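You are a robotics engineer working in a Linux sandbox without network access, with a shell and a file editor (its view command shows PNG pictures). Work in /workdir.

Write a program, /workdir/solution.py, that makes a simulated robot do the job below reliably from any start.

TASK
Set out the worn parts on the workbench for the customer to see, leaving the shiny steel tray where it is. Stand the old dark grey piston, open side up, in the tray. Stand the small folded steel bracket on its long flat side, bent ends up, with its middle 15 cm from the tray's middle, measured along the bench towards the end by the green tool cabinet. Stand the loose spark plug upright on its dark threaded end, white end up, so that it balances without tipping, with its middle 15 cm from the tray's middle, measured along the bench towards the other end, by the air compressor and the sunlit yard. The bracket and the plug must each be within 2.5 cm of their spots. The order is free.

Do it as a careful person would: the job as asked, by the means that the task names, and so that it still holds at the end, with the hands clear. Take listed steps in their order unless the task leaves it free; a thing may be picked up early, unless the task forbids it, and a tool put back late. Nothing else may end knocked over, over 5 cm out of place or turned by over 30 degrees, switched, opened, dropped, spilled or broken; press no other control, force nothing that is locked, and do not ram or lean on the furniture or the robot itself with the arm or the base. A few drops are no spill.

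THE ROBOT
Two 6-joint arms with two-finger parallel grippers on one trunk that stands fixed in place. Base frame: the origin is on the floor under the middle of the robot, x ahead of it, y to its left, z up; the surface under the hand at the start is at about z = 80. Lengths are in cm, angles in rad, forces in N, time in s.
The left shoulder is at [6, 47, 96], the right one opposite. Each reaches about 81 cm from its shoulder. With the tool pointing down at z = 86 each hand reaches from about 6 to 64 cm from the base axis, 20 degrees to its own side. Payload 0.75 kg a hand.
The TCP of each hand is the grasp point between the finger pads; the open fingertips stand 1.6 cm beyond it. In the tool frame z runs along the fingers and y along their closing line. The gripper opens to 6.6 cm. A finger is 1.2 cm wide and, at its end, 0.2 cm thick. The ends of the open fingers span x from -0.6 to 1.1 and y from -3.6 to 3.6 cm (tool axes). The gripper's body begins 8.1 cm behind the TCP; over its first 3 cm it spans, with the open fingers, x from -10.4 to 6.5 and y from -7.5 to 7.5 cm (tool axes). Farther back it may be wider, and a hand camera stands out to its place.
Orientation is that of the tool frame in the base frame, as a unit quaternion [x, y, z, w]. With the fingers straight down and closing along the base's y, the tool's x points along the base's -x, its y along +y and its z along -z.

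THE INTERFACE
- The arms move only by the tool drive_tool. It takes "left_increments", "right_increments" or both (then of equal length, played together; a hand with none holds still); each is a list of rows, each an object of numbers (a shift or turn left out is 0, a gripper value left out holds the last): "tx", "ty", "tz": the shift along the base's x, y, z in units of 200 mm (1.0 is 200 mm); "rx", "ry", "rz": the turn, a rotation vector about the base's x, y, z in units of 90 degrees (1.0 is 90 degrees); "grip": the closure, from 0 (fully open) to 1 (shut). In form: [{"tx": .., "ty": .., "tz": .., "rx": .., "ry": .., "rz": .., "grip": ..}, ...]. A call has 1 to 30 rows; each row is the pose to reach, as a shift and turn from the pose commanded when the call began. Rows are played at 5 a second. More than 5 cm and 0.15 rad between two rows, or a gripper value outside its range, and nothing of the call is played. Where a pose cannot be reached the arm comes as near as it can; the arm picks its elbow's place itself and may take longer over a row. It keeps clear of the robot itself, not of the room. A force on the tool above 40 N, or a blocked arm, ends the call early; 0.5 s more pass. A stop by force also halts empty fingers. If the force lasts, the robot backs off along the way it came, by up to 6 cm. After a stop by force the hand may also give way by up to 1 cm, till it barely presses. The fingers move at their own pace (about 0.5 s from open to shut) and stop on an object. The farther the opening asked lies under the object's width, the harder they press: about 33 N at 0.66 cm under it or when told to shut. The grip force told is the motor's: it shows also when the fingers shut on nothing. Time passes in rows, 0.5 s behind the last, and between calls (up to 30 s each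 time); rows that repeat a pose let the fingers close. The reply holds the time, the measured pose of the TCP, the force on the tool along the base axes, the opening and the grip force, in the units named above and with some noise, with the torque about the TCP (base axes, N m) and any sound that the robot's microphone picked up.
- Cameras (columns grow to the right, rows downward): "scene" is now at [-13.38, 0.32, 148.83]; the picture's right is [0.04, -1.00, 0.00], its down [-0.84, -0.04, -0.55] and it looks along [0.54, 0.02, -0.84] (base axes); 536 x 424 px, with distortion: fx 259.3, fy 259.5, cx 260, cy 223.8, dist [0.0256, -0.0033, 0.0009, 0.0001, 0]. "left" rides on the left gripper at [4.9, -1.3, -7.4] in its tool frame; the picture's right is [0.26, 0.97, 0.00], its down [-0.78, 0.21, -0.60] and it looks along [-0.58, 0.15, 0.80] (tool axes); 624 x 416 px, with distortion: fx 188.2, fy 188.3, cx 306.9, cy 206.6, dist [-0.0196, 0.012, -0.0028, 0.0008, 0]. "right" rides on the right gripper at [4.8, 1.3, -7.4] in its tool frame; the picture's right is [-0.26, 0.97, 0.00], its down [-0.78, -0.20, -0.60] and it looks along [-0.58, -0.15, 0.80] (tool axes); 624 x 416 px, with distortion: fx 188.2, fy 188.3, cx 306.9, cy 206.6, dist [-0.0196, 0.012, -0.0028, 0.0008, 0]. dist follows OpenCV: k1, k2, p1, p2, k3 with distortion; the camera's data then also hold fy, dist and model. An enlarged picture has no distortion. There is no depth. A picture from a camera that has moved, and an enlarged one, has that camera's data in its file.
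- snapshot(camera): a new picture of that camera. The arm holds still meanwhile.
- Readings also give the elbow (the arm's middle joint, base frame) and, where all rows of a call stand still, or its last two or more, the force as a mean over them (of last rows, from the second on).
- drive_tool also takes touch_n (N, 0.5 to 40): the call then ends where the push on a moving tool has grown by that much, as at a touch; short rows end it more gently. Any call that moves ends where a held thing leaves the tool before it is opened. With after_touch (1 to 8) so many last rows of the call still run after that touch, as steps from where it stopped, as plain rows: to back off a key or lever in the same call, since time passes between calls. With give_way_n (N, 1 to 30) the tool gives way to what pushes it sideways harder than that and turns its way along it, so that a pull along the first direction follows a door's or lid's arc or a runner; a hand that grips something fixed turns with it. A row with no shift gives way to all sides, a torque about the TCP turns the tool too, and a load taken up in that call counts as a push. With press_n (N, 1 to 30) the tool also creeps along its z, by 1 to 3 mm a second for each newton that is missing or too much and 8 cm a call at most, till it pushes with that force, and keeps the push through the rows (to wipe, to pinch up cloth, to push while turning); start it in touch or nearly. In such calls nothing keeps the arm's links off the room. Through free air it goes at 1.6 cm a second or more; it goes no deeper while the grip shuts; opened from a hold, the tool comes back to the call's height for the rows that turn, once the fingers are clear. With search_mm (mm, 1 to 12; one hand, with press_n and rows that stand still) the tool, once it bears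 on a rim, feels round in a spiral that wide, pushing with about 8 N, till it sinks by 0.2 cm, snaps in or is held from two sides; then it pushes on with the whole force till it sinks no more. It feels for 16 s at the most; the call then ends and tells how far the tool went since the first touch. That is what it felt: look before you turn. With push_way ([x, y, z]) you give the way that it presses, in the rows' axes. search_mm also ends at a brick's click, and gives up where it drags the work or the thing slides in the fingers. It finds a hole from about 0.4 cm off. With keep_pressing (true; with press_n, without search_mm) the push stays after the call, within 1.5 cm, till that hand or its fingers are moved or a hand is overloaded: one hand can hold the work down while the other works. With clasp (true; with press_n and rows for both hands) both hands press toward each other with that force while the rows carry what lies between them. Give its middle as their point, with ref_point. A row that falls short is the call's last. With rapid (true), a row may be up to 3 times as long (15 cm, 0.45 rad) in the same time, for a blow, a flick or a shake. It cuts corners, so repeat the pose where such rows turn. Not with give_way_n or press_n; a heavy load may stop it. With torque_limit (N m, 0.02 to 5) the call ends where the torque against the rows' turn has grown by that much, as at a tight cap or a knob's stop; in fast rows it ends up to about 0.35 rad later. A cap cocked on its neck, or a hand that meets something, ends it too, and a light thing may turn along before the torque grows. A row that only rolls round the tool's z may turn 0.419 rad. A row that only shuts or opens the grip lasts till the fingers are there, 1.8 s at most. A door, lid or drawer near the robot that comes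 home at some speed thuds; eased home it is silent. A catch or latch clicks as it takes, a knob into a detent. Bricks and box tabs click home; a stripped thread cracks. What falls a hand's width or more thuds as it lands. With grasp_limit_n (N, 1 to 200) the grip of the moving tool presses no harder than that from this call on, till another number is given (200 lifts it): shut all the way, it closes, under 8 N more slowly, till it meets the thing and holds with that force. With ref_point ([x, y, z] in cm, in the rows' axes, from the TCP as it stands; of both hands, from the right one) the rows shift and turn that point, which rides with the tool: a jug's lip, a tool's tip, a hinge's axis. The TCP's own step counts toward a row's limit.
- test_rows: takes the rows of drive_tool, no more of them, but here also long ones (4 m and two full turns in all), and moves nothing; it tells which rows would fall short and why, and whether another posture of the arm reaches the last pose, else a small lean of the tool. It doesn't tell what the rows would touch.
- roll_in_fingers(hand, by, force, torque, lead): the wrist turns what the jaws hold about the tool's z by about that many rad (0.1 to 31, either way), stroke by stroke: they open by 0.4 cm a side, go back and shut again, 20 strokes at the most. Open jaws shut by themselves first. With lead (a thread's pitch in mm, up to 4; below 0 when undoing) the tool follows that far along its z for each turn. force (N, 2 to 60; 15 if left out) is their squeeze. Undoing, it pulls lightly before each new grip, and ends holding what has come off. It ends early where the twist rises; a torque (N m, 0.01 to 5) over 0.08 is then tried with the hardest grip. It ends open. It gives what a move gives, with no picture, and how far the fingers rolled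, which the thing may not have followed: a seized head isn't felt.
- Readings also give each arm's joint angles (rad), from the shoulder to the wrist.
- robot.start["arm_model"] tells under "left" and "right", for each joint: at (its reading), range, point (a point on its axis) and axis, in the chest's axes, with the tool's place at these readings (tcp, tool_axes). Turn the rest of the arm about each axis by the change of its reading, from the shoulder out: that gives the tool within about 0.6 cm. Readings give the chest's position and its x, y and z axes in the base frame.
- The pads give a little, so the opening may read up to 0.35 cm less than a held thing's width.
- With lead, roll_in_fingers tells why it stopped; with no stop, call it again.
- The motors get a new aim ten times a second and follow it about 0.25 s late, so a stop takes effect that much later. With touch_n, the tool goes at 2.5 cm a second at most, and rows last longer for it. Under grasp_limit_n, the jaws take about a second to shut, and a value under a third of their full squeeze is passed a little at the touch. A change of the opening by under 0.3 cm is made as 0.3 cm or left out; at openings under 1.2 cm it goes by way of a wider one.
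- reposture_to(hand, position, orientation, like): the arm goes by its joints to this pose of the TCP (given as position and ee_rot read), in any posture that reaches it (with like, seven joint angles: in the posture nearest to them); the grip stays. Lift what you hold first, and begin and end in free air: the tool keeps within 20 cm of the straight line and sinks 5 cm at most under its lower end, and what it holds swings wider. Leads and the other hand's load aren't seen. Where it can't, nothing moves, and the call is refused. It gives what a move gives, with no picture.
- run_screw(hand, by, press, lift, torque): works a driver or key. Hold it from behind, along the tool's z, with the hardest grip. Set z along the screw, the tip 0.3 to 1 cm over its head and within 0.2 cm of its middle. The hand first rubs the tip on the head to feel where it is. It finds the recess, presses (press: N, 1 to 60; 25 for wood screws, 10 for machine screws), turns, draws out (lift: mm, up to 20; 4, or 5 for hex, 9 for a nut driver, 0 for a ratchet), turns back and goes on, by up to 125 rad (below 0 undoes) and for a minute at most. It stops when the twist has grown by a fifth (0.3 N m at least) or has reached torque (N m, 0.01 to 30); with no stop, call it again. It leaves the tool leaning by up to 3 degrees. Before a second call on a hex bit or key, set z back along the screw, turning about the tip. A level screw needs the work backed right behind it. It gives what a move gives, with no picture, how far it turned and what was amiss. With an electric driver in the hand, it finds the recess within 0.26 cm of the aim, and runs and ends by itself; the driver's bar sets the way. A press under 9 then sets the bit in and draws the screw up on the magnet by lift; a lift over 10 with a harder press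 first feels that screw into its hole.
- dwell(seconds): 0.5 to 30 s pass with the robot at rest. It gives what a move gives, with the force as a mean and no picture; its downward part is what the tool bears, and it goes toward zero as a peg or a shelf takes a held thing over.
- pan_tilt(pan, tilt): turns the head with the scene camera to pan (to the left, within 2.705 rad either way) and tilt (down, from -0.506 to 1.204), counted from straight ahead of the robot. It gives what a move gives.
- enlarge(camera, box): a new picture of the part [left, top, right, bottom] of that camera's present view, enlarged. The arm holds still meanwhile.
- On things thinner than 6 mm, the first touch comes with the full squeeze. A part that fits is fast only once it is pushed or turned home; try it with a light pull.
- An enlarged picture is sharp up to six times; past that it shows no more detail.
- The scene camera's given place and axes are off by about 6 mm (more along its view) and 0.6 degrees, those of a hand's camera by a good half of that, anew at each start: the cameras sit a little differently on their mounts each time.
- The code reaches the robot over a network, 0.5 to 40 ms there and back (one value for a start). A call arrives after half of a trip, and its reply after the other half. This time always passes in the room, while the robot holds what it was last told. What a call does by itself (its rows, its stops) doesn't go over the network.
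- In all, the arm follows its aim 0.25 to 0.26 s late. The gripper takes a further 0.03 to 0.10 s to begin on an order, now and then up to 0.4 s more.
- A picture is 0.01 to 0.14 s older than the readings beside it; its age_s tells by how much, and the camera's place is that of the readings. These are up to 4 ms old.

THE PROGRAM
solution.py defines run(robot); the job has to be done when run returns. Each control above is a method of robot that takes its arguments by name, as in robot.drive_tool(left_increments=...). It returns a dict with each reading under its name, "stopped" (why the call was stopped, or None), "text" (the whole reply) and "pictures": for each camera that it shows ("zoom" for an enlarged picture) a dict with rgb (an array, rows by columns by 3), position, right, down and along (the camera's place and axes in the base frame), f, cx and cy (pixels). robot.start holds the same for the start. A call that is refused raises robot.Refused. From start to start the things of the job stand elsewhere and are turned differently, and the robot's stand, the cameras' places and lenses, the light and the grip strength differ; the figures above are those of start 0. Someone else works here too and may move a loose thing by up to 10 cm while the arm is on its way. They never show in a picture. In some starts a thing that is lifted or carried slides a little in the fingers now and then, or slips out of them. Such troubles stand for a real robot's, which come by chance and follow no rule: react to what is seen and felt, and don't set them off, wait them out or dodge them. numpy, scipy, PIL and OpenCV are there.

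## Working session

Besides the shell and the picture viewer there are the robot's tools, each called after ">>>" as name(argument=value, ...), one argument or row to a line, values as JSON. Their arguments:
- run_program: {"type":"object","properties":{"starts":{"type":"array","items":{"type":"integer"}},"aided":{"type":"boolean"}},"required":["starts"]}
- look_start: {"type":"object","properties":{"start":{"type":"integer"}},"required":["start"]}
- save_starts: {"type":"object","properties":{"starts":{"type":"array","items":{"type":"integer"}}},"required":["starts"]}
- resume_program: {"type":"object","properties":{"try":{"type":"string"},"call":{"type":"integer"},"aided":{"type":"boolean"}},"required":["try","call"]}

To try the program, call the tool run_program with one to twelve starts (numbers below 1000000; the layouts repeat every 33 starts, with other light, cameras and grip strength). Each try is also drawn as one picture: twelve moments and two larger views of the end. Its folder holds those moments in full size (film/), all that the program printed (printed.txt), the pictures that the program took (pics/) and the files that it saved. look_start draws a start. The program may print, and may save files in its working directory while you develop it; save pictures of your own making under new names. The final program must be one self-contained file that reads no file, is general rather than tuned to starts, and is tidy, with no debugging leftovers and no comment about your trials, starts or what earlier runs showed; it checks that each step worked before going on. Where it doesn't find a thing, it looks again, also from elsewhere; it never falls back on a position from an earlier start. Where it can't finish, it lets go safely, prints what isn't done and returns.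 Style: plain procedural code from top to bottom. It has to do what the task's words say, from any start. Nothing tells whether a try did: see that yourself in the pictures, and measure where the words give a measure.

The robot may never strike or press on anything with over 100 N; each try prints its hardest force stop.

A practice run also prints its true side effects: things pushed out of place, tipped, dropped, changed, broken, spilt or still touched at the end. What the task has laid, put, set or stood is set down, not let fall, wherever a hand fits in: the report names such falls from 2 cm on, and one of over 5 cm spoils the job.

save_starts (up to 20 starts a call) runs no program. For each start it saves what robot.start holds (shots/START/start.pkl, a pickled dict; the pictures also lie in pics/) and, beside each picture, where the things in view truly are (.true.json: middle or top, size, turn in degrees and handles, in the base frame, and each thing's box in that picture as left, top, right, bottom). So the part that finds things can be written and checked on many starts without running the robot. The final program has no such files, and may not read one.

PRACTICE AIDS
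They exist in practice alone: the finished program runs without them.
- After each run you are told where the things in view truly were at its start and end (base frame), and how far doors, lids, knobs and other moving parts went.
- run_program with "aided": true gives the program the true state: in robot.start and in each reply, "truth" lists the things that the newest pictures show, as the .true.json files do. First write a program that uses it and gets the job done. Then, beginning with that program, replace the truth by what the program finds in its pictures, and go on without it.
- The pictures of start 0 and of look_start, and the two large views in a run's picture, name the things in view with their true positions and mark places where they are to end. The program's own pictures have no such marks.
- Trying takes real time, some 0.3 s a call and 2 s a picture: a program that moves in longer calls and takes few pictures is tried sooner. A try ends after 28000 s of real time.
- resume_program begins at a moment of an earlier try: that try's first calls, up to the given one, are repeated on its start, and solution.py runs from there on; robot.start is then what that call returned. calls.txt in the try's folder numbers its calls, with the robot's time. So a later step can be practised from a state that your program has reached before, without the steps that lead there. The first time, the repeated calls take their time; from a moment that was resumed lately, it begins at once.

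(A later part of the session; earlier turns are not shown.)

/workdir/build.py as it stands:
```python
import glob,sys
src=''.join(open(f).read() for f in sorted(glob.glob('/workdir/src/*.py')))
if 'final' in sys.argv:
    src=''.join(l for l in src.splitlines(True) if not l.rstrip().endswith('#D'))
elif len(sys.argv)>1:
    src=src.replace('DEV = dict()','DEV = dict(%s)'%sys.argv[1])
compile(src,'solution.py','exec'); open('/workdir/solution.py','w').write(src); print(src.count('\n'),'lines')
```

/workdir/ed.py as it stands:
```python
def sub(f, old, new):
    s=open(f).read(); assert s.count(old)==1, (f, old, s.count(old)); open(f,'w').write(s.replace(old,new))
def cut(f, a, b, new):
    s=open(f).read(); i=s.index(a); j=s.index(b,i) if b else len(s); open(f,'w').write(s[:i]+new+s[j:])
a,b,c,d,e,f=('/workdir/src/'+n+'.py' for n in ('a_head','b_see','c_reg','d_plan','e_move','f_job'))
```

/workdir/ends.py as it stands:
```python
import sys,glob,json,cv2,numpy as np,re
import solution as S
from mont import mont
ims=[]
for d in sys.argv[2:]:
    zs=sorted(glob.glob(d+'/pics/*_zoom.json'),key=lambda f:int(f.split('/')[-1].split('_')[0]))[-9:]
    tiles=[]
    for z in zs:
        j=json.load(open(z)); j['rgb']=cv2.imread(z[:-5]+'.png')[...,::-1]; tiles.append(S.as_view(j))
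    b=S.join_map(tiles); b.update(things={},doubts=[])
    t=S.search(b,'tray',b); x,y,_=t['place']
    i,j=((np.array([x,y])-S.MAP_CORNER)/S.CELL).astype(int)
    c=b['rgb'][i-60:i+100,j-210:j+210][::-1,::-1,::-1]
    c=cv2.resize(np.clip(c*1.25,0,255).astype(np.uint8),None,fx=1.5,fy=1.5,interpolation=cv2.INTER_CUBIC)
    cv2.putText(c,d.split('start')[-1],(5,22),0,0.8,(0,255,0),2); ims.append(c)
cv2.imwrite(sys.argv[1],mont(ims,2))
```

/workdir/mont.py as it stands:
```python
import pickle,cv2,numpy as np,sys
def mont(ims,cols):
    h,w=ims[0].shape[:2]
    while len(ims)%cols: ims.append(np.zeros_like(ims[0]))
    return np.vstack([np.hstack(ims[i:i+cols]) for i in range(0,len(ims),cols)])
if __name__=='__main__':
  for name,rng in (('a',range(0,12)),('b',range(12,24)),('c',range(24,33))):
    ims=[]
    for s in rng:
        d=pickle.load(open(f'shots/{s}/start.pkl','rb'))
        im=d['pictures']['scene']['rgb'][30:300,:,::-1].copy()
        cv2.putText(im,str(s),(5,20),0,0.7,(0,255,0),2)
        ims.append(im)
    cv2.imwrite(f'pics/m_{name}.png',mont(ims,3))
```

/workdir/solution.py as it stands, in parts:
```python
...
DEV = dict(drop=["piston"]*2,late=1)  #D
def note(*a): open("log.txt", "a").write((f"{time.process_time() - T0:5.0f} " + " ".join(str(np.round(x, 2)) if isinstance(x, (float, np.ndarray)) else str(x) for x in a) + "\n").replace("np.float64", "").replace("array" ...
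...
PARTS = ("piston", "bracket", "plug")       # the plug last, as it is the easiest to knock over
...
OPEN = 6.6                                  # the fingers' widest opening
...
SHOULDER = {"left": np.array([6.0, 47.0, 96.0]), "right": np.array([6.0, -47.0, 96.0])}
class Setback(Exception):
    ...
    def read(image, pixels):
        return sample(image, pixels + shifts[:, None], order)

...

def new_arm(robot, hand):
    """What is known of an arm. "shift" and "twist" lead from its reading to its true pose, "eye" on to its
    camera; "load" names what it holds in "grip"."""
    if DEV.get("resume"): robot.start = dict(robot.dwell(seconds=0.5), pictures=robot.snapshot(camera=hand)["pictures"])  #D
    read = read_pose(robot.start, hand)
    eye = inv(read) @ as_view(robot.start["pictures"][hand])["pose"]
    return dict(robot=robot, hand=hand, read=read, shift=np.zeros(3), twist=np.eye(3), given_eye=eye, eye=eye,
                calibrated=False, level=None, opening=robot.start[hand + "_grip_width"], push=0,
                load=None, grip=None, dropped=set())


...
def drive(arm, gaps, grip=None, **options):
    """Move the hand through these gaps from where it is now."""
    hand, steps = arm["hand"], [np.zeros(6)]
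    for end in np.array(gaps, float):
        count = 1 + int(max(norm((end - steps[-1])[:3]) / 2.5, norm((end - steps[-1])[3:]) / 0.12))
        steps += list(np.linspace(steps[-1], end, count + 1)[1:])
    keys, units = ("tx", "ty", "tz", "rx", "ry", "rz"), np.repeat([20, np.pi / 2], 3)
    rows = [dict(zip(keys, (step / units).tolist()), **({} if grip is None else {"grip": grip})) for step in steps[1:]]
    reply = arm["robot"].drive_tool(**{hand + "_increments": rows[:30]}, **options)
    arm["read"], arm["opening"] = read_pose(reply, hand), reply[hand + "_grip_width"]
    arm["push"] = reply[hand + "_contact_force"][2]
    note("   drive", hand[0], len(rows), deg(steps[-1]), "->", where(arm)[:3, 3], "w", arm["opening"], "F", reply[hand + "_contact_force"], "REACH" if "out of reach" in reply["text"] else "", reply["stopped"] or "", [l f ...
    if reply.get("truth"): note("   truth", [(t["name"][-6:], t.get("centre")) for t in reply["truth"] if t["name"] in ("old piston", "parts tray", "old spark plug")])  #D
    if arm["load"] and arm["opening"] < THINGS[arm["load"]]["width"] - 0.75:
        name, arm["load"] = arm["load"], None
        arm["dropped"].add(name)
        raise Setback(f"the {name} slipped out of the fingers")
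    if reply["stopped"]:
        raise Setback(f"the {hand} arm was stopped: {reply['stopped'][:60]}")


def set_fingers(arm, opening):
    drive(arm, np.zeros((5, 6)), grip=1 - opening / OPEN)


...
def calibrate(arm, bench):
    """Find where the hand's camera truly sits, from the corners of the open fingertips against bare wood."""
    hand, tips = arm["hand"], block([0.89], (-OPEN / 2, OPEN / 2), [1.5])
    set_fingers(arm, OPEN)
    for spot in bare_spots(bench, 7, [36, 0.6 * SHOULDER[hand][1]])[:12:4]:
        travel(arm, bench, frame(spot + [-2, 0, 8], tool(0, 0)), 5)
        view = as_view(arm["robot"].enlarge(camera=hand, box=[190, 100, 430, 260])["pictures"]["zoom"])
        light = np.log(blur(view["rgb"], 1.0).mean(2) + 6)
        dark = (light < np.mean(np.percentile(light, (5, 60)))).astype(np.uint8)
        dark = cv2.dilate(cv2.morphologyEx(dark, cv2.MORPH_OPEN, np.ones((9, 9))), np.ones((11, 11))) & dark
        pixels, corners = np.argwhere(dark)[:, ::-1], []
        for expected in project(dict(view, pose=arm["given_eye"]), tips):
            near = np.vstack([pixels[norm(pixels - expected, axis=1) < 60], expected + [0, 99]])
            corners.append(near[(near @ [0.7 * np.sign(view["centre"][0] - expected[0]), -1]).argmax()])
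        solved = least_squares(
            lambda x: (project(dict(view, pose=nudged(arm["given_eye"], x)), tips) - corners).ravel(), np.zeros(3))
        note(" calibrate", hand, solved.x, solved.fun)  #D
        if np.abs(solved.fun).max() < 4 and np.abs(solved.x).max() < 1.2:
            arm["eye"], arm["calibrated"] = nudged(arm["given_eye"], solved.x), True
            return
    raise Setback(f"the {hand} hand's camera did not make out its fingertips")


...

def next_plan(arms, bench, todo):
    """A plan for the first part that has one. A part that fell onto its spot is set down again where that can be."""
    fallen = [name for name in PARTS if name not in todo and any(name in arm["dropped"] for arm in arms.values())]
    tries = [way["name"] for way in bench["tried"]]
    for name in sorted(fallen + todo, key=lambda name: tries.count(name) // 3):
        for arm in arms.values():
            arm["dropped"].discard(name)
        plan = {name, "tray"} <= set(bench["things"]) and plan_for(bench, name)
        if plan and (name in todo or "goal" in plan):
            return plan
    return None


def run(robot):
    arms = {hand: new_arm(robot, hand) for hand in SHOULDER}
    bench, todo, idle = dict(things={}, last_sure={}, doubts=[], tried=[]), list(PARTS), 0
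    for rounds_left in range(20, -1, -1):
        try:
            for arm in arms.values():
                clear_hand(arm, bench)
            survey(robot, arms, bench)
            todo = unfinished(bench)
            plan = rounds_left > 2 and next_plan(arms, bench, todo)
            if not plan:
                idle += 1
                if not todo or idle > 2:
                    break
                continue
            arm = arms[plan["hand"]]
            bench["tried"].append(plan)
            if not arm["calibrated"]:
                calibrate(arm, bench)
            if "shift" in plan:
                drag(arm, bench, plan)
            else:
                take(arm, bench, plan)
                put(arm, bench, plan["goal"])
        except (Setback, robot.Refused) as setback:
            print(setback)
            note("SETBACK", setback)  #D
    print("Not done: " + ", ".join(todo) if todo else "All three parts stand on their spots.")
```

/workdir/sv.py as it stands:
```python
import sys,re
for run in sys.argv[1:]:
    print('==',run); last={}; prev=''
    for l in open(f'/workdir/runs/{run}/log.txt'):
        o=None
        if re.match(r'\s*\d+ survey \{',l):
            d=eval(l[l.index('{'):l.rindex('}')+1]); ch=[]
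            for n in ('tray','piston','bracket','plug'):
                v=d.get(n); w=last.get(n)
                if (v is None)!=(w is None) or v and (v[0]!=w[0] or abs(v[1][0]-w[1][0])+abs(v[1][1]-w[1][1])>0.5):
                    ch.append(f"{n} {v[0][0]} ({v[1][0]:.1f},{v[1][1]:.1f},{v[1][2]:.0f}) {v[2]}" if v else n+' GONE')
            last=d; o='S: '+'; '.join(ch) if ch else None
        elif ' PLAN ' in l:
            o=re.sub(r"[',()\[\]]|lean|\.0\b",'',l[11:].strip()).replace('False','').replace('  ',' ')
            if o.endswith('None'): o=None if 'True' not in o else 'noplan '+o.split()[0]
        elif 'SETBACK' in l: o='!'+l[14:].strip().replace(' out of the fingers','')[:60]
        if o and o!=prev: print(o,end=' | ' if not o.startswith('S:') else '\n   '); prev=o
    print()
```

>>> run_program(
  starts=[110,112,114,116,118,120,126,128],
)

```text
start 110: the program ran to its end; ended at 367 s after 300 calls; force stops 0; side effects: none; picture: runs/040_start110/film.png
truly, at the start (base frame, cm): old piston middle [34.0, 3.9, 81.8], turned -2.0 degrees; bolt dish top [49.3, -11.3, 80.4], turned -90.0 degrees; steel bracket middle [37.1, 20.4, 81.0], turned -90.0 degrees; workbench top [73.0, 17.5, 80.0], turned -90.0 degrees; old spark plug middle [36.4, -13.0, 80.8], turned -90.0 degrees; parts tray middle [49.3, -11.3, 81.2], turned -90.0 degrees; right bench drawer middle [38.9, -7.5, 67.0], slid to 0.0 (shut 0.0, open 34.0)
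truly, at the end (base frame, cm): old piston middle [49.4, -11.0, 82.2], turned 59.0 degrees; bolt dish top [49.3, -11.3, 80.4], turned -90.0 degrees; steel bracket middle [49.1, 3.8, 81.0], turned -60.0 degrees; workbench top [73.0, 17.5, 80.0], turned -90.0 degrees; old spark plug middle [49.3, -26.2, 83.3], turned 60.0 degrees; left bench drawer middle [38.9, 45.5, 67.0], slid to 0.0 (shut 0.0, open 34.0)
truly, parts that move: right bench drawer slides from 0 (shut) to 340 (open) mm: 0 at the start, 0 to 0 on the way, 0 at the end; left bench drawer slides from 0 (shut) to 340 (open) mm: 0 at the start, 0 to 0 on the way, 0 at the end
the piston slipped out of the fingers
the piston slipped out of the fingers
All three parts stand on their spots.

start 112: the program ran to its end; ended at 494 s after 381 calls; force stops 0; side effects: none; picture: runs/040_start112/film.png
truly, at the start (base frame, cm): old piston middle [30.9, 4.5, 81.8], turned 78.0 degrees; bolt dish top [50.1, 3.2, 80.4], turned -90.0 degrees; steel bracket middle [33.2, 24.3, 81.0], turned -90.0 degrees; workbench top [73.0, 17.5, 80.0], turned -90.0 degrees; old spark plug middle [36.4, -13.0, 80.8], turned -90.0 degrees; parts tray middle [50.1, 3.2, 81.2], turned -90.0 degrees; right bench drawer middle [38.9, -7.5, 67.0], slid to 0.0 (shut 0.0, open 34.0); spark plug middle [65.0, 47.0, 91.2], turned -90.0 degrees
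truly, at the end (base frame, cm): old piston middle [49.7, 3.0, 82.2], turned -78.0 degrees; bolt dish top [50.1, 3.2, 80.4], turned -90.0 degrees; steel bracket middle [50.0, 18.0, 81.0], turned -75.0 degrees; workbench top [73.0, 17.5, 80.0], turned -90.0 degrees; old spark plug middle [50.2, -11.7, 83.3], turned 59.0 degrees; left bench drawer middle [38.9, 45.5, 67.0], slid to 0.0 (shut 0.0, open 34.0)
truly, parts that move: right bench drawer slides from 0 (shut) to 340 (open) mm: 0 at the start, 0 to 0 on the way, 0 at the end; left bench drawer slides from 0 (shut) to 340 (open) mm: 0 at the start, 0 to 0 on the way, 0 at the end
the piston slipped out of the fingers
the piston slipped out of the fingers
All three parts stand on their spots.

start 114: the program ran to its end; ended at 425 s after 335 calls; force stops 0; side effects: none; picture: runs/040_start114/film.png
truly, at the start (base frame, cm): old piston middle [40.9, -6.4, 81.8], turned 144.0 degrees; bolt dish top [59.3, -5.4, 80.4], turned -90.0 degrees; steel bracket middle [28.2, 0.8, 81.0], turned -90.0 degrees; workbench top [73.0, 17.5, 80.0], turned -90.0 degrees; old spark plug middle [36.4, -13.0, 80.8], turned -90.0 degrees; parts tray middle [59.3, -5.4, 81.2], turned -90.0 degrees; right bench drawer middle [38.9, -7.5, 67.0], slid to 0.0 (shut 0.0, open 34.0)
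truly, at the end (base frame, cm): old piston middle [59.1, -5.2, 82.2], turned 117.0 degrees; bolt dish top [59.3, -5.4, 80.4], turned -90.0 degrees; steel bracket middle [59.0, 9.7, 81.0], turned -45.0 degrees; workbench top [73.0, 17.5, 80.0], turned -90.0 degrees; old spark plug middle [59.2, -20.4, 83.3], turned 46.0 degrees
truly, parts that move: right bench drawer slides from 0 (shut) to 340 (open) mm: 0 at the start, 0 to 0 on the way, 0 at the end; left bench drawer slides from 0 (shut) to 340 (open) mm: 0 at the start, 0 to 0 on the way, 0 at the end
the piston slipped out of the fingers
the piston is not as expected
the piston slipped out of the fingers
All three parts stand on their spots.

start 116: the program ran to its end; ended at 453 s after 363 calls; force stops 0; side effects: none; picture: runs/040_start116/film.png
truly, at the start (base frame, cm): old piston middle [35.6, 3.1, 81.8], turned -137.0 degrees; bolt dish top [56.8, 2.5, 80.4], turned -90.0 degrees; steel bracket middle [28.7, 21.3, 81.0], turned -90.0 degrees; workbench top [73.0, 17.5, 80.0], turned -90.0 degrees; old spark plug middle [36.4, -13.0, 80.8], turned -90.0 degrees; right bench drawer middle [38.9, -7.5, 67.0], slid to 0.0 (shut 0.0, open 34.0); parts tray middle [56.8, 2.5, 81.2], turned -90.0 degrees
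truly, at the end (base frame, cm): old piston middle [56.7, 2.6, 82.2], turned 60.0 degrees; bolt dish top [56.8, 2.5, 80.4], turned -90.0 degrees; steel bracket middle [57.0, 17.3, 81.0], turned -44.0 degrees; workbench top [73.0, 17.5, 80.0], turned -90.0 degrees; old spark plug middle [56.8, -12.5, 83.3], turned 47.0 degrees; left bench drawer middle [38.9, 45.5, 67.0], slid to 0.0 (shut 0.0, open 34.0)
truly, parts that move: right bench drawer slides from 0 (shut) to 340 (open) mm: 0 at the start, 0 to 0 on the way, 0 at the end; left bench drawer slides from 0 (shut) to 340 (open) mm: 0 at the start, 0 to 0 on the way, 0 at the end
the piston slipped out of the fingers
the piston is not as expected
the piston slipped out of the fingers
All three parts stand on their spots.

start 118: the program ran to its end; ended at 428 s after 336 calls; force stops 0; side effects: none; picture: runs/040_start118/film.png
truly, at the start (base frame, cm): old piston middle [30.0, 4.2, 81.8], turned -135.0 degrees; bolt dish top [61.6, -4.3, 80.4], turned -90.0 degrees; steel bracket middle [39.5, 22.2, 81.0], turned -90.0 degrees; workbench top [73.0, 17.5, 80.0], turned -90.0 degrees; old spark plug middle [36.4, -13.0, 80.8], turned -90.0 degrees; right bench drawer middle [38.9, -7.5, 67.0], slid to 0.0 (shut 0.0, open 34.0); parts tray middle [61.6, -4.3, 81.2], turned -90.0 degrees
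truly, at the end (base frame, cm): old piston middle [61.6, -4.3, 82.2], turned 162.0 degrees; bolt dish top [61.5, -4.4, 80.4], turned -90.0 degrees; steel bracket middle [61.6, 10.6, 81.0], turned -44.0 degrees; workbench top [73.0, 17.5, 80.0], turned -90.0 degrees; old spark plug middle [61.7, -19.3, 83.3], turned 44.0 degrees; left bench drawer middle [38.9, 45.5, 67.0], slid to 0.0 (shut 0.0, open 34.0)
truly, parts that move: right bench drawer slides from 0 (shut) to 340 (open) mm: 0 at the start, 0 to 0 on the way, 0 at the end; left bench drawer slides from 0 (shut) to 340 (open) mm: 0 at the start, 0 to 0 on the way, 0 at the end
the piston slipped out of the fingers
the piston slipped out of the fingers
the piston is not as expected
All three parts stand on their spots.

start 120: the program ran to its end; ended at 430 s after 371 calls; force stops 0; side effects: none; picture: runs/040_start120/film.png
truly, at the start (base frame, cm): old piston middle [26.0, -4.7, 81.8], turned -50.0 degrees; bolt dish top [54.6, -9.8, 80.4], turned -90.0 degrees; steel bracket middle [33.7, 18.4, 81.0], turned -90.0 degrees; workbench top [73.0, 12.5, 80.0], turned -90.0 degrees; old spark plug middle [36.4, -18.0, 80.8], turned -90.0 degrees; parts tray middle [54.6, -9.8, 81.2], turned -90.0 degrees; right bench drawer middle [38.9, -12.5, 67.0], slid to 0.0 (shut 0.0, open 34.0)
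truly, at the end (base frame, cm): old piston middle [54.6, -9.6, 82.2], turned 3.0 degrees; bolt dish top [54.6, -9.8, 80.4], turned -90.0 degrees; steel bracket middle [54.2, 5.3, 81.0], turned -44.0 degrees; workbench top [73.0, 12.5, 80.0], turned -90.0 degrees; old spark plug middle [54.4, -24.9, 83.3], turned 60.0 degrees; left bench drawer middle [38.9, 40.5, 67.0], slid to 0.0 (shut 0.0, open 34.0)
truly, parts that move: right bench drawer slides from 0 (shut) to 340 (open) mm: 0 at the start, 0 to 0 on the way, 0 at the end; left bench drawer slides from 0 (shut) to 340 (open) mm: 0 at the start, 0 to 0 on the way, 0 at the end
the piston slipped out of the fingers
the piston slipped out of the fingers
the bracket is not as expected
All three parts stand on their spots.

start 126: the program ran to its end; ended at 379 s after 285 calls; force stops 0; side effects: none; picture: runs/040_start126/film.png
truly, at the start (base frame, cm): old piston middle [27.2, -12.4, 81.8], turned -150.0 degrees; bolt dish top [52.0, -15.4, 80.4], turned -90.0 degrees; steel bracket middle [34.7, 14.0, 81.0], turned -90.0 degrees; workbench top [73.0, 12.5, 80.0], turned -90.0 degrees; old spark plug middle [36.4, -18.0, 80.8], turned -90.0 degrees; parts tray middle [52.0, -15.4, 81.2], turned -90.0 degrees; right bench drawer middle [38.9, -12.5, 67.0], slid to 0.0 (shut 0.0, open 34.0)
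truly, at the end (base frame, cm): old piston middle [51.8, -11.9, 82.2], turned 7.0 degrees; bolt dish top [52.0, -15.4, 80.4], turned -90.0 degrees; steel bracket middle [51.9, -0.7, 81.0], turned -58.0 degrees; workbench top [73.0, 12.5, 80.0], turned -90.0 degrees; old spark plug middle [51.9, -30.6, 83.3], turned 43.0 degrees
truly, parts that move: right bench drawer slides from 0 (shut) to 340 (open) mm: 0 at the start, 0 to 0 on the way, 0 at the end; left bench drawer slides from 0 (shut) to 340 (open) mm: 0 at the start, 0 to 0 on the way, 0 at the end
the piston slipped out of the fingers
the piston slipped out of the fingers
the piston is not as expected
All three parts stand on their spots.

start 128: the program ran to its end; ended at 363 s after 302 calls; force stops 0; side effects: none; picture: runs/040_start128/film.png
truly, at the start (base frame, cm): old piston middle [25.4, -3.3, 81.8], turned -163.0 degrees; bolt dish top [51.0, -5.8, 80.4], turned -90.0 degrees; steel bracket middle [24.8, 10.9, 81.0], turned -90.0 degrees; workbench top [73.0, 17.5, 80.0], turned -90.0 degrees; old spark plug middle [36.4, -13.0, 80.8], turned -90.0 degrees; parts tray middle [51.0, -5.8, 81.2], turned -90.0 degrees; right bench drawer middle [38.9, -7.5, 67.0], slid to 0.0 (shut 0.0, open 34.0)
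truly, at the end (base frame, cm): old piston middle [51.2, -5.5, 82.2], turned 177.0 degrees; bolt dish top [51.0, -5.8, 80.4], turned -90.0 degrees; steel bracket middle [50.8, 9.2, 81.0], turned -45.0 degrees; workbench top [73.0, 17.5, 80.0], turned -90.0 degrees; old spark plug middle [50.8, -20.6, 83.3], turned 58.0 degrees; left bench drawer middle [38.9, 45.5, 67.0], slid to 0.0 (shut 0.0, open 34.0)
truly, parts that move: right bench drawer slides from 0 (shut) to 340 (open) mm: 0 at the start, 0 to 0 on the way, 0 at the end; left bench drawer slides from 0 (shut) to 340 (open) mm: 0 at the start, 0 to 0 on the way, 0 at the end
the piston slipped out of the fingers
the piston slipped out of the fingers
All three parts stand on their spots.
```

```bash
cd /workdir; python sv.py $(ls runs | grep ^040) | cut -c1-260 | grep -v "^ *plug right\|^ *bracket left\|^ *$"; python build.py final; python ends.py ends040.png runs/040_start*
```

```text
== 040_start110
S: tray u (49.3,-10.9,-0) 0.88; piston u (33.9,4.4,0) 0.73; bracket u (37.1,21.0,90) 0.81; plug l (36.3,-12.7,-0) 0.68
   piston right up 49.3 -10.9 195 20 20 0.93 | !the piston slipped | S: piston l (39.5,-7.0,56) 0.56
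   piston True right lying 32 -3 300 5 5 4.73 | !the piston slipped | S: piston u (32.5,-5.8,0) 0.74
   piston right up 49.3 -10.9 180 20 20 0.8 | S: piston u (49.5,-10.6,0) 0.76
== 040_start112
S: tray u (50.0,3.2,1) 0.89; piston u (31.0,4.3,0) 0.71; bracket u (33.1,24.1,91) 0.79; plug l (36.7,-13.1,0) 0.7
   piston left up 50 3.2 165 30 30 1.3 | !the piston slipped | S: piston l (40.1,7.0,188) 0.74
   piston left up 50 3.2 0 40 50 1.99 | !the piston slipped | S: piston l (47.7,26.1,159) 0.73
   piston left lying 35 3 60 5 5 2.7 | S: piston l (34.9,2.7,60) 0.54
   piston left up 50 3.2 0 40 50 1.84 | S: piston u (49.7,3.1,180) 0.73
== 040_start114
S: tray u (59.1,-5.4,-0) 0.88; piston u (40.8,-6.5,0) 0.77; bracket u (28.2,0.6,91) 0.8; plug l (36.4,-13.1,-0) 0.7
   piston right up 59.1 -5.4 195 40 40 2.16 | !the piston slipped | S: piston u (52.8,8.1,0) 0.82
   piston right up 59.1 -5.4 180 50 50 4.96 | !the piston is not as expected | S: piston u (55.1,14.7,30) 0.77
   piston left up 35 -6 120 20 20 3.44 | !the piston slipped | S: piston u (41.6,4.5,0) 0.69
   piston right up 59.1 -5.4 195 40 40 2.33 | S: piston u (59.0,-5.1,15) 0.77
== 040_start116
S: tray u (57.8,2.7,-0) 0.86; piston u (36.3,3.4,0) 0.76; bracket u (29.5,21.8,90) 0.78; plug l (37.0,-12.9,-0) 0.68
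   piston left up 57.8 2.7 165 40 40 2.32 | !the piston slipped | S: piston u (45.1,4.8,0) 0.77
   piston left up 57.8 2.7 120 40 40 2.4 | !the piston is not as expected | S: piston u (37.8,1.2,0) 0.77
   piston left up 57.8 2.7 120 40 40 2.39 | !the piston slipped | S: piston l (44.9,1.8,202) 0.76
   piston left up 57.8 2.7 345 40 50 3.62 | S: piston u (57.7,2.8,345) 0.7
== 040_start118
S: tray u (61.7,-5.6,-0) 0.87; piston u (30.0,3.2,0) 0.76; bracket u (39.7,21.2,90) 0.75; plug l (36.4,-14.2,-1) 0.69
   piston right up 61.7 -5.6 225 40 40 2.66 | !the piston slipped | S: piston l (52.2,-2.7,59) 0.58
   piston True right lying 35 -3 150 30 30 7.1 | !the piston slipped | S: piston u (46.1,-10.1,0) 0.76
   piston right up 61.7 -5.6 195 40 40 2.67 | !the piston is not as expected | S: piston u (51.2,-6.6,0) 0.75
   piston right up 61.7 -5.6 225 40 40 2.93 | S: piston u (61.8,-5.6,45) 0.76
== 040_start120
S: tray u (54.3,-9.4,-0) 0.87; piston u (25.9,-4.6,0) 0.71; bracket u (33.6,18.4,91) 0.81; plug l (36.4,-17.7,0) 0.69
   piston right up 54.3 -9.4 180 30 30 1.25 | !the piston slipped | S: piston u (44.8,-9.7,0) 0.77
   piston right up 54.3 -9.4 210 20 20 1.28 | !the piston slipped | S: piston u (45.5,-9.6,15) 0.76
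   piston right up 54.3 -9.4 210 20 20 1.35 | S: piston u (54.3,-9.3,210) 0.73
== 040_start126
S: tray u (52.4,-15.4,-1) 0.88; piston u (27.8,-12.1,0) 0.77; bracket u (35.7,13.8,90) 0.81; plug l (36.9,-17.7,-1) 0.69
   piston right up 52.4 -15.4 180 20 20 0.86 | !the piston slipped | S: piston l (42.0,-11.3,157) 0.69
   piston right up 52.4 -15.4 345 40 50 1.96 | !the piston slipped | S: piston t (51.2,-19.8,1) 0.66
   piston True right up 52.3 -15.4 345 5 35 2.48 | !the piston is not as expected | S: piston u (52.4,-11.8,0) 0.73
== 040_start128
S: tray u (51.2,-5.0,0) 0.88; piston u (25.5,-2.6,0) 0.7; bracket u (25.0,11.6,90) 0.81; plug l (36.6,-12.3,-0) 0.69
   piston right up 51.2 -5 195 30 30 1.3 | !the piston slipped | S: piston u (39.3,-5.9,0) 0.76
   piston right up 51.2 -4.9 210 20 20 1.37 | !the piston slipped | piston right up 51.2 -4.9 240 20 20 1.37 | S: piston u (51.6,-4.7,60) 0.76
1072 lines
```

View /workdir/ends040.png

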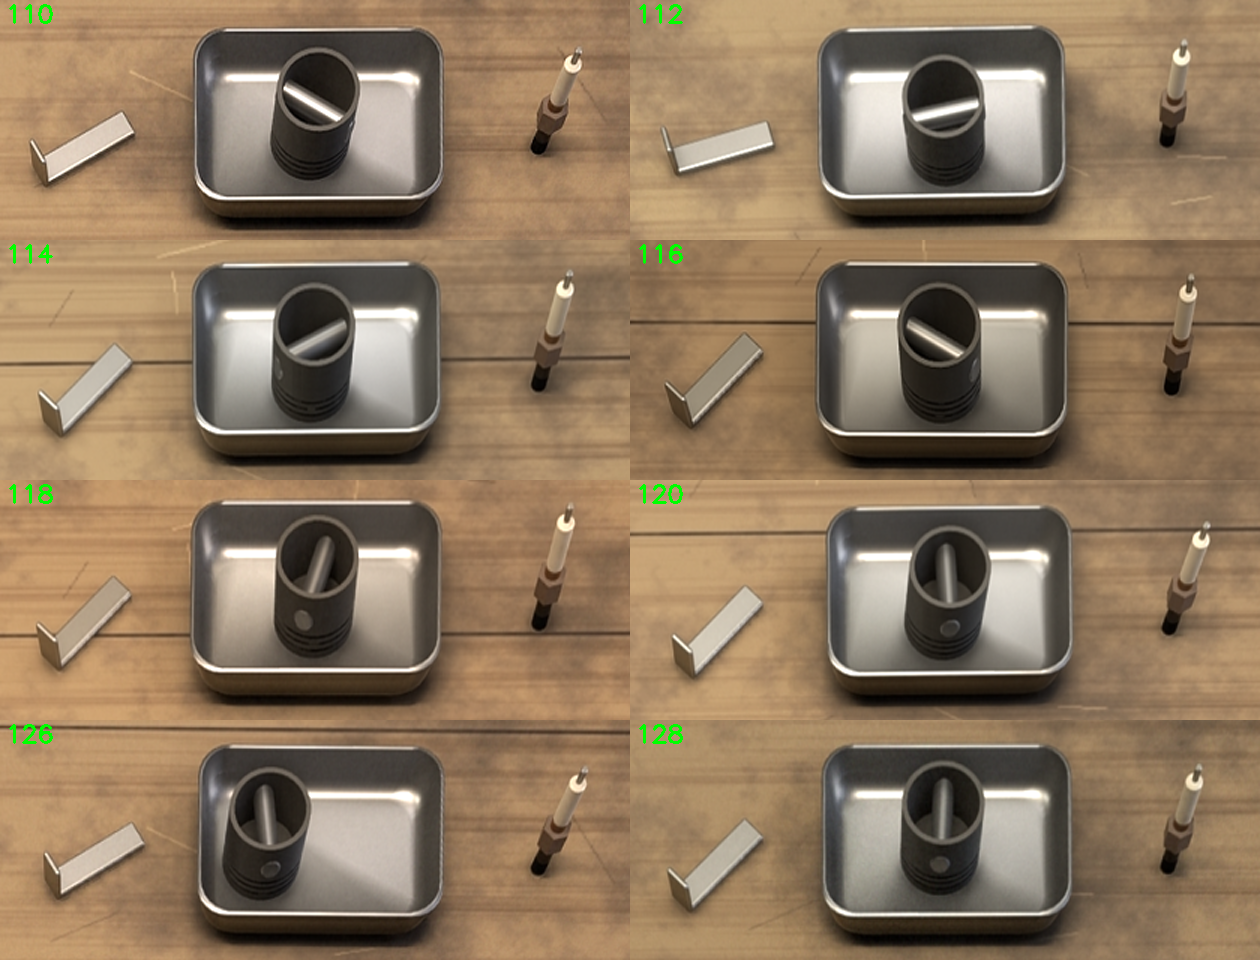

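```bash
cd /workdir; python - <<'E'
exec(open('ed.py').read())
sub(e,'def new_arm(robot, hand):','def new_arm(robot, hand, fallen):')
sub(e,'''    camera; "load" names what it holds in "grip"."""''','''    camera; "load" names what it holds in "grip". Both arms note in "fallen" what slipped and is not yet set down."""''')
sub(e,'dropped=set())','fallen=fallen)')
sub(e,'arm["dropped"].add(name)','arm["fallen"].add(name)')
sub(f,'''    set_fingers(arm, OPEN)
    if name == "plug": ''','''    arm["fallen"].discard(name)
    set_fingers(arm, OPEN)
    if name == "plug": ''')
sub(f,'def next_plan(arms, bench, todo):','def next_plan(bench, todo, fallen):')
sub(f,'''    fallen = [name for name in PARTS if name not in todo and any(name in arm["dropped"] for arm in arms.values())]
    tries = [way["name"] for way in bench["tried"]]
    for name in sorted(fallen + todo, key=lambda name: tries.count(name) // 3):
        for arm in arms.values():
            arm["dropped"].discard(name)
''','''    tries = [way["name"] for way in bench["tried"]]
    names = [name for name in PARTS if name in todo or (name in fallen and tries.count(name) < 6)]
    for name in sorted(names, key=lambda name: tries.count(name) // 3):
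''')
sub(f,'''    arms = {hand: new_arm(robot, hand) for hand in SHOULDER}
    bench, todo, idle = dict(things={}, last_sure={}, doubts=[], tried=[]), list(PARTS), 0
''','''    bench, todo, fallen, idle = dict(things={}, last_sure={}, doubts=[], tried=[]), list(PARTS), set(), 0
    arms = {hand: new_arm(robot, hand, fallen) for hand in SHOULDER}
''')
sub(f,'next_plan(arms, bench, todo)','next_plan(bench, todo, fallen)')
E
python build.py final; awk 'length>120{print FNR": "length}' solution.py; grep -c "#D\|DEV\|note(\|dropped" solution.py; diff final_037.py solution.py; md5sum solution.py; cp solution.py final_041.py; cp -r src src_v7
```

```text
1071 lines
0
95,96c95,96
< # first: its pose over a point of the bench, the step in which to try yaws (360 where it is round), and the likeness
< # from which a sighting of it is sure.
---
> # first: its pose over a point of the bench, the step in which to try yaws (360 where it is round), the likeness
> # from which a sighting of it is sure, and whether it needs the tray's wall to lean on.
98c98
< Rest = namedtuple("Rest", "pose step sure")
---
> Rest = namedtuple("Rest", "pose step sure propped", defaults=[False])
109c109,111
<                "inverted": Rest(frame([0, 0, 3.6], turn("y", 180)), 360, 0.65)}),
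---
>                "inverted": Rest(frame([0, 0, 3.6], turn("y", 180)), 360, 0.65),
>                "tilted": Rest(frame([-2.25, 0, 1.3], turn("y", 30)), 15, 0.65, propped=True),
>                "tipping": Rest(frame([-1.84, 0, 1.84], turn("y", 45)), 15, 0.65, propped=True)}),
364a367,368
>             if way.propped and not in_tray(bench["things"], point[:2], -8):
>                 continue
610c614
< def new_arm(robot, hand):
---
> def new_arm(robot, hand, fallen):
612c616
<     camera; "load" names what it holds in "grip"."""
---
>     camera; "load" names what it holds in "grip". Both arms note in "fallen" what slipped and is not yet set down."""
617c621
<                 load=None, grip=None, dropped=set())
---
>                 load=None, grip=None, fallen=fallen)
637c641
<         arm["dropped"].add(name)
---
>         arm["fallen"].add(name)
854c858
<         rest = "lying" if thing["rest"] == "inverted" else thing["rest"]
---
>         rest = "upright" if thing["pose"][2, 2] > 0.5 else "lying"
1011a1016
>     arm["fallen"].discard(name)
1029c1034
< def next_plan(arms, bench, todo):
---
> def next_plan(bench, todo, fallen):
1031d1035
<     fallen = [name for name in PARTS if name not in todo and any(name in arm["dropped"] for arm in arms.values())]
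1033,1035c1037,1038
<     for name in sorted(fallen + todo, key=lambda name: tries.count(name) // 3):
<         for arm in arms.values():
<             arm["dropped"].discard(name)
---
>     names = [name for name in PARTS if name in todo or (name in fallen and tries.count(name) < 6)]
>     for name in sorted(names, key=lambda name: tries.count(name) // 3):
1043,1044c1046,1047
<     arms = {hand: new_arm(robot, hand) for hand in SHOULDER}
<     bench, todo, idle = dict(things={}, last_sure={}, doubts=[], tried=[]), list(PARTS), 0
---
>     bench, todo, fallen, idle = dict(things={}, last_sure={}, doubts=[], tried=[]), list(PARTS), set(), 0
>     arms = {hand: new_arm(robot, hand, fallen) for hand in SHOULDER}
1051c1054
<             plan = rounds_left > 2 and next_plan(arms, bench, todo)
---
>             plan = rounds_left > 2 and next_plan(bench, todo, fallen)
8336f7a27c2b997a15de6d5d0a6c3e1f  solution.py
```

>>> run_program(
  starts=[134,135,136,137,138,139,140,141,142,143,144,145],
)

```text
start 134: the program ran to its end; ended at 273 s after 234 calls; force stops 0; side effects: none; picture: runs/041_start134/film.png
truly, at the start (base frame, cm): old piston middle [44.0, 8.1, 81.8], turned 87.0 degrees; bolt dish top [52.6, -10.4, 80.4], turned -90.0 degrees; steel bracket middle [24.4, 11.4, 81.0], turned -90.0 degrees; workbench top [73.0, 17.5, 80.0], turned -90.0 degrees; old spark plug middle [36.4, -13.0, 80.8], turned -90.0 degrees; parts tray middle [52.6, -10.4, 81.2], turned -90.0 degrees; right bench drawer middle [38.9, -7.5, 67.0], slid to 0.0 (shut 0.0, open 34.0)
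truly, at the end (base frame, cm): old piston middle [52.4, -10.4, 82.2], turned 57.0 degrees; bolt dish top [52.5, -10.5, 80.4], turned -90.0 degrees; steel bracket middle [52.6, 4.2, 81.0], turned -180.0 degrees; workbench top [73.0, 17.5, 80.0], turned -90.0 degrees; old spark plug middle [52.3, -25.2, 83.3], turned 58.0 degrees
truly, parts that move: right bench drawer slides from 0 (shut) to 340 (open) mm: 0 at the start, 0 to 0 on the way, 0 at the end; left bench drawer slides from 0 (shut) to 340 (open) mm: 0 at the start, 0 to 0 on the way, 0 at the end
the bracket is not as expected
All three parts stand on their spots.

start 135: the program ran to its end; ended at 238 s after 210 calls; force stops 0; side effects: none; picture: runs/041_start135/film.png
truly, at the start (base frame, cm): old piston middle [31.0, 0.9, 81.8], turned -86.0 degrees; bolt dish top [60.5, 4.0, 80.4], turned -90.0 degrees; steel bracket middle [29.3, 17.5, 81.0], turned -90.0 degrees; workbench top [73.0, 22.5, 80.0], turned -90.0 degrees; old spark plug middle [36.4, -8.0, 80.8], turned -90.0 degrees; right bench drawer middle [38.9, -2.5, 67.0], slid to 0.0 (shut 0.0, open 34.0); parts tray middle [60.5, 4.0, 81.2], turned -90.0 degrees; spark plug middle [65.0, 52.0, 91.2], turned -90.0 degrees
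truly, at the end (base frame, cm): old piston middle [60.5, 4.0, 82.2], turned -117.0 degrees; bolt dish top [60.5, 4.0, 80.4], turned -90.0 degrees; steel bracket middle [60.4, 19.1, 81.0], turned -29.0 degrees; workbench top [73.0, 22.5, 80.0], turned -90.0 degrees; old spark plug middle [60.6, -11.2, 83.3], turned 44.0 degrees
truly, parts that move: right bench drawer slides from 0 (shut) to 340 (open) mm: 0 at the start, 0 to 0 on the way, 0 at the end; left bench drawer slides from 0 (shut) to 340 (open) mm: 0 at the start, 0 to 0 on the way, 0 at the end
All three parts stand on their spots.

start 136: the program ran to its end; ended at 325 s after 260 calls; force stops 0; side effects: none; picture: runs/041_start136/film.png
truly, at the start (base frame, cm): old piston middle [45.3, 5.0, 81.8], turned 85.0 degrees; bolt dish top [57.2, -10.8, 80.4], turned -90.0 degrees; steel bracket middle [36.8, 11.3, 81.0], turned -90.0 degrees; workbench top [73.0, 17.5, 80.0], turned -90.0 degrees; old spark plug middle [36.4, -13.0, 80.8], turned -90.0 degrees; parts tray middle [57.2, -10.8, 81.2], turned -90.0 degrees; right bench drawer middle [38.9, -7.5, 67.0], slid to 0.0 (shut 0.0, open 34.0)
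truly, at the end (base frame, cm): old piston middle [57.2, -10.8, 82.2], turned 88.0 degrees; bolt dish top [57.2, -10.8, 80.4], turned -90.0 degrees; steel bracket middle [57.4, 4.3, 81.0], turned -44.0 degrees; workbench top [73.0, 17.5, 80.0], turned -90.0 degrees; old spark plug middle [57.0, -26.1, 83.3], turned 44.0 degrees; left bench drawer middle [38.9, 45.5, 67.0], slid to 0.0 (shut 0.0, open 34.0)
truly, parts that move: right bench drawer slides from 0 (shut) to 340 (open) mm: 0 at the start, 0 to 0 on the way, 0 at the end; left bench drawer slides from 0 (shut) to 340 (open) mm: 0 at the start, 0 to 0 on the way, 0 at the end
the fingers did not close on the piston
All three parts stand on their spots.

start 137: the program ran to its end; ended at 276 s after 230 calls; force stops 0; side effects: none; picture: runs/041_start137/film.png
truly, at the start (base frame, cm): old piston middle [26.0, -14.8, 81.8], turned 105.0 degrees; bolt dish top [50.2, -6.7, 80.4], turned -90.0 degrees; steel bracket middle [40.5, 17.2, 81.0], turned -90.0 degrees; workbench top [73.0, 12.5, 80.0], turned -90.0 degrees; old spark plug middle [36.4, -18.0, 80.8], turned -90.0 degrees; parts tray middle [50.2, -6.7, 81.2], turned -90.0 degrees; right bench drawer middle [38.9, -12.5, 67.0], slid to 0.0 (shut 0.0, open 34.0)
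truly, at the end (base frame, cm): old piston middle [50.1, -6.5, 82.2], turned 55.0 degrees; bolt dish top [50.2, -6.7, 80.4], turned -90.0 degrees; steel bracket middle [50.1, 8.3, 81.0], turned -61.0 degrees; workbench top [73.0, 12.5, 80.0], turned -90.0 degrees; old spark plug middle [49.9, -21.8, 83.3], turned 61.0 degrees; left bench drawer middle [38.9, 40.5, 67.0], slid to 0.0 (shut 0.0, open 34.0)
truly, parts that move: right bench drawer slides from 0 (shut) to 340 (open) mm: 0 at the start, 0 to 0 on the way, 0 at the end; left bench drawer slides from 0 (shut) to 340 (open) mm: 0 at the start, 0 to 0 on the way, 0 at the end
the fingers did not close on the piston
All three parts stand on their spots.

start 138: the program ran to its end; ended at 281 s after 247 calls; force stops 0; side effects: none; picture: runs/041_start138/film.png
truly, at the start (base frame, cm): old piston middle [38.6, -7.8, 81.8], turned 4.0 degrees; bolt dish top [57.9, 5.6, 80.4], turned -90.0 degrees; steel bracket middle [29.4, 13.5, 81.0], turned -90.0 degrees; workbench top [78.0, 17.5, 80.0], turned -90.0 degrees; old spark plug middle [41.4, -13.0, 80.8], turned -90.0 degrees; parts tray middle [57.9, 5.6, 81.2], turned -90.0 degrees; right bench drawer middle [43.9, -7.5, 67.0], slid to 0.0 (shut 0.0, open 34.0); left bench drawer middle [43.9, 45.5, 67.0], slid to 0.0 (shut 0.0, open 34.0)
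truly, at the end (base frame, cm): old piston middle [57.7, 5.5, 82.2], turned 40.0 degrees; bolt dish top [57.9, 5.6, 80.4], turned -90.0 degrees; steel bracket middle [57.8, 20.5, 81.0], turned -44.0 degrees; workbench top [78.0, 17.5, 80.0], turned -90.0 degrees; old spark plug middle [57.6, -9.5, 83.3], turned 44.0 degrees
truly, parts that move: right bench drawer slides from 0 (shut) to 340 (open) mm: 0 at the start, 0 to 0 on the way, 0 at the end; left bench drawer slides from 0 (shut) to 340 (open) mm: 0 at the start, 0 to 0 on the way, 0 at the end
the piston slipped out of the fingers
All three parts stand on their spots.

start 139: the program ran to its end; ended at 245 s after 220 calls; force stops 0; side effects: none; picture: runs/041_start139/film.png
truly, at the start (base frame, cm): old piston middle [47.0, -11.9, 81.8], turned -153.0 degrees; bolt dish top [61.5, -9.5, 80.4], turned -90.0 degrees; steel bracket middle [36.4, 8.3, 81.0], turned -90.0 degrees; workbench top [73.0, 7.5, 80.0], turned -90.0 degrees; old spark plug middle [36.4, -23.0, 80.8], turned -90.0 degrees; right bench drawer middle [38.9, -17.5, 67.0], slid to 0.0 (shut 0.0, open 34.0); parts tray middle [61.5, -9.5, 81.2], turned -90.0 degrees; left bench drawer middle [38.9, 35.5, 67.0], slid to 0.0 (shut 0.0, open 34.0); spark plug middle [65.0, 37.0, 91.2], turned -90.0 degrees
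truly, at the end (base frame, cm): old piston middle [60.6, -9.8, 82.2], turned -139.0 degrees; bolt dish top [61.5, -9.5, 80.4], turned -90.0 degrees; steel bracket middle [61.7, 5.4, 81.0], turned -43.0 degrees; workbench top [73.0, 7.5, 80.0], turned -90.0 degrees; old spark plug middle [61.2, -24.6, 83.3], turned 47.0 degrees; left bench drawer middle [38.9, 35.5, 67.0], slid to 0.0 (shut 0.0, open 34.0)
truly, parts that move: right bench drawer slides from 0 (shut) to 340 (open) mm: 0 at the start, 0 to 0 on the way, 0 at the end; left bench drawer slides from 0 (shut) to 340 (open) mm: 0 at the start, 0 to 0 on the way, 0 at the end
All three parts stand on their spots.

start 140: the program ran to its end; ended at 287 s after 255 calls; force stops 0; side effects: none; picture: runs/041_start140/film.png
truly, at the start (base frame, cm): old piston middle [27.5, 12.0, 81.8], turned -98.0 degrees; bolt dish top [48.0, 5.0, 80.4], turned -90.0 degrees; steel bracket middle [39.8, 15.2, 81.0], turned -90.0 degrees; workbench top [73.0, 17.5, 80.0], turned -90.0 degrees; old spark plug middle [36.4, -13.0, 80.8], turned -90.0 degrees; parts tray middle [48.0, 5.0, 81.2], turned -90.0 degrees; right bench drawer middle [38.9, -7.5, 67.0], slid to 0.0 (shut 0.0, open 34.0); spark plug middle [65.0, 47.0, 91.2], turned -90.0 degrees; left bench drawer middle [38.9, 45.5, 67.0], slid to 0.0 (shut 0.0, open 34.0)
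truly, at the end (base frame, cm): old piston middle [47.7, 4.8, 82.2], turned -142.0 degrees; bolt dish top [48.0, 5.0, 80.4], turned -90.0 degrees; steel bracket middle [47.9, 19.9, 81.0], turned -120.0 degrees; workbench top [73.0, 17.5, 80.0], turned -90.0 degrees; old spark plug middle [47.9, -10.1, 83.3], turned 59.0 degrees
truly, parts that move: right bench drawer slides from 0 (shut) to 340 (open) mm: 0 at the start, 0 to 0 on the way, 0 at the end; left bench drawer slides from 0 (shut) to 340 (open) mm: 0 at the start, 0 to 0 on the way, 0 at the end
the bracket is not as expected
All three parts stand on their spots.

start 141: the program ran to its end; ended at 351 s after 325 calls; force stops 0; side effects: none; picture: runs/041_start141/film.png
truly, at the start (base frame, cm): old piston middle [33.2, -5.6, 81.8], turned -25.0 degrees; bolt dish top [53.0, -13.8, 80.4], turned -90.0 degrees; steel bracket middle [32.3, 4.7, 81.0], turned -90.0 degrees; workbench top [78.0, 12.5, 80.0], turned -90.0 degrees; old spark plug middle [41.4, -18.0, 80.8], turned -90.0 degrees; parts tray middle [53.0, -13.8, 81.2], turned -90.0 degrees; right bench drawer middle [43.9, -12.5, 67.0], slid to 0.0 (shut 0.0, open 34.0)
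truly, at the end (base frame, cm): old piston middle [52.9, -13.9, 82.2], turned -18.0 degrees; bolt dish top [53.0, -13.8, 80.4], turned -90.0 degrees; steel bracket middle [52.9, 1.1, 81.0], turned -44.0 degrees; workbench top [78.0, 12.5, 80.0], turned -90.0 degrees; old spark plug middle [52.8, -28.7, 83.3], turned 56.0 degrees
truly, parts that move: right bench drawer slides from 0 (shut) to 340 (open) mm: 0 at the start, 0 to 0 on the way, 0 at the end; left bench drawer slides from 0 (shut) to 340 (open) mm: 0 at the start, 0 to 0 on the way, 0 at the end
the bracket slipped out of the fingers
the plug slipped out of the fingers
All three parts stand on their spots.

start 142: the program ran to its end; ended at 307 s after 272 calls; force stops 0; side effects: none; picture: runs/041_start142/film.png
truly, at the start (base frame, cm): old piston middle [34.2, 0.0, 81.8], turned -116.0 degrees; bolt dish top [53.8, -1.7, 80.4], turned -90.0 degrees; steel bracket middle [43.8, 8.7, 81.0], turned -90.0 degrees; workbench top [78.0, 22.5, 80.0], turned -90.0 degrees; old spark plug middle [41.4, -8.0, 80.8], turned -90.0 degrees; parts tray middle [53.8, -1.7, 81.2], turned -90.0 degrees; right bench drawer middle [43.9, -2.5, 67.0], slid to 0.0 (shut 0.0, open 34.0)
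truly, at the end (base frame, cm): old piston middle [53.8, -1.6, 82.2], turned -85.0 degrees; bolt dish top [53.8, -1.7, 80.4], turned -90.0 degrees; steel bracket middle [54.0, 13.3, 81.0], turned -60.0 degrees; workbench top [78.0, 22.5, 80.0], turned -90.0 degrees; old spark plug middle [53.8, -16.8, 83.3], turned 58.0 degrees
truly, parts that move: right bench drawer slides from 0 (shut) to 340 (open) mm: 0 at the start, 0 to 0 on the way, 0 at the end; left bench drawer slides from 0 (shut) to 340 (open) mm: 0 at the start, 0 to 0 on the way, 0 at the end
All three parts stand on their spots.

start 143: the program ran to its end; ended at 236 s after 202 calls; force stops 0; side effects: none; picture: runs/041_start143/film.png
truly, at the start (base frame, cm): old piston middle [34.0, 3.9, 81.8], turned -2.0 degrees; bolt dish top [49.3, -11.3, 80.4], turned -90.0 degrees; steel bracket middle [37.1, 20.4, 81.0], turned -90.0 degrees; workbench top [73.0, 17.5, 80.0], turned -90.0 degrees; old spark plug middle [36.4, -13.0, 80.8], turned -90.0 degrees; parts tray middle [49.3, -11.3, 81.2], turned -90.0 degrees; right bench drawer middle [38.9, -7.5, 67.0], slid to 0.0 (shut 0.0, open 34.0)
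truly, at the end (base frame, cm): old piston middle [49.4, -11.4, 82.2], turned -39.0 degrees; bolt dish top [49.3, -11.3, 80.4], turned -90.0 degrees; steel bracket middle [49.1, 3.8, 81.0], turned -59.0 degrees; workbench top [73.0, 17.5, 80.0], turned -90.0 degrees; old spark plug middle [49.1, -26.6, 83.3], turned 58.0 degrees; left bench drawer middle [38.9, 45.5, 67.0], slid to 0.0 (shut 0.0, open 34.0)
truly, parts that move: right bench drawer slides from 0 (shut) to 340 (open) mm: 0 at the start, 0 to 0 on the way, 0 at the end; left bench drawer slides from 0 (shut) to 340 (open) mm: 0 at the start, 0 to 0 on the way, 0 at the end
All three parts stand on their spots.

start 144: the program ran to its end; ended at 247 s after 205 calls; force stops 0; side effects: none; picture: runs/041_start144/film.png
truly, at the start (base frame, cm): old piston middle [36.5, -3.3, 81.8], turned 2.0 degrees; bolt dish top [54.9, 5.2, 80.4], turned -90.0 degrees; steel bracket middle [37.3, 25.5, 81.0], turned -90.0 degrees; workbench top [73.0, 17.5, 80.0], turned -90.0 degrees; old spark plug middle [36.4, -13.0, 80.8], turned -90.0 degrees; spark plug middle [65.0, 47.0, 91.2], turned -90.0 degrees; right bench drawer middle [38.9, -7.5, 67.0], slid to 0.0 (shut 0.0, open 34.0); parts tray middle [54.9, 5.2, 81.2], turned -90.0 degrees; left bench drawer middle [38.9, 45.5, 67.0], slid to 0.0 (shut 0.0, open 34.0)
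truly, at the end (base frame, cm): old piston middle [54.7, 5.1, 82.2], turned 2.0 degrees; bolt dish top [54.9, 5.2, 80.4], turned -90.0 degrees; steel bracket middle [54.5, 20.1, 81.0], turned -58.0 degrees; workbench top [73.0, 17.5, 80.0], turned -90.0 degrees; old spark plug middle [54.9, -9.5, 83.3], turned 50.0 degrees
truly, parts that move: right bench drawer slides from 0 (shut) to 340 (open) mm: 0 at the start, 0 to 0 on the way, 0 at the end; left bench drawer slides from 0 (shut) to 340 (open) mm: 0 at the start, 0 to 0 on the way, 0 at the end
All three parts stand on their spots.

start 145: the program ran to its end; ended at 253 s after 230 calls; force stops 0; side effects: none; picture: runs/041_start145/film.png
truly, at the start (base frame, cm): old piston middle [30.9, 4.5, 81.8], turned 78.0 degrees; bolt dish top [50.1, 3.2, 80.4], turned -90.0 degrees; steel bracket middle [33.2, 24.3, 81.0], turned -90.0 degrees; workbench top [73.0, 17.5, 80.0], turned -90.0 degrees; old spark plug middle [36.4, -13.0, 80.8], turned -90.0 degrees; parts tray middle [50.1, 3.2, 81.2], turned -90.0 degrees; right bench drawer middle [38.9, -7.5, 67.0], slid to 0.0 (shut 0.0, open 34.0); left bench drawer middle [38.9, 45.5, 67.0], slid to 0.0 (shut 0.0, open 34.0)
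truly, at the end (base frame, cm): old piston middle [50.1, 2.9, 82.2], turned 63.0 degrees; bolt dish top [50.1, 3.2, 80.4], turned -90.0 degrees; steel bracket middle [49.9, 17.6, 81.0], turned -57.0 degrees; workbench top [73.0, 17.5, 80.0], turned -90.0 degrees; old spark plug middle [50.3, -11.6, 83.3], turned 60.0 degrees
truly, parts that move: right bench drawer slides from 0 (shut) to 340 (open) mm: 0 at the start, 0 to 0 on the way, 0 at the end; left bench drawer slides from 0 (shut) to 340 (open) mm: 0 at the start, 0 to 0 on the way, 0 at the end
All three parts stand on their spots.
```

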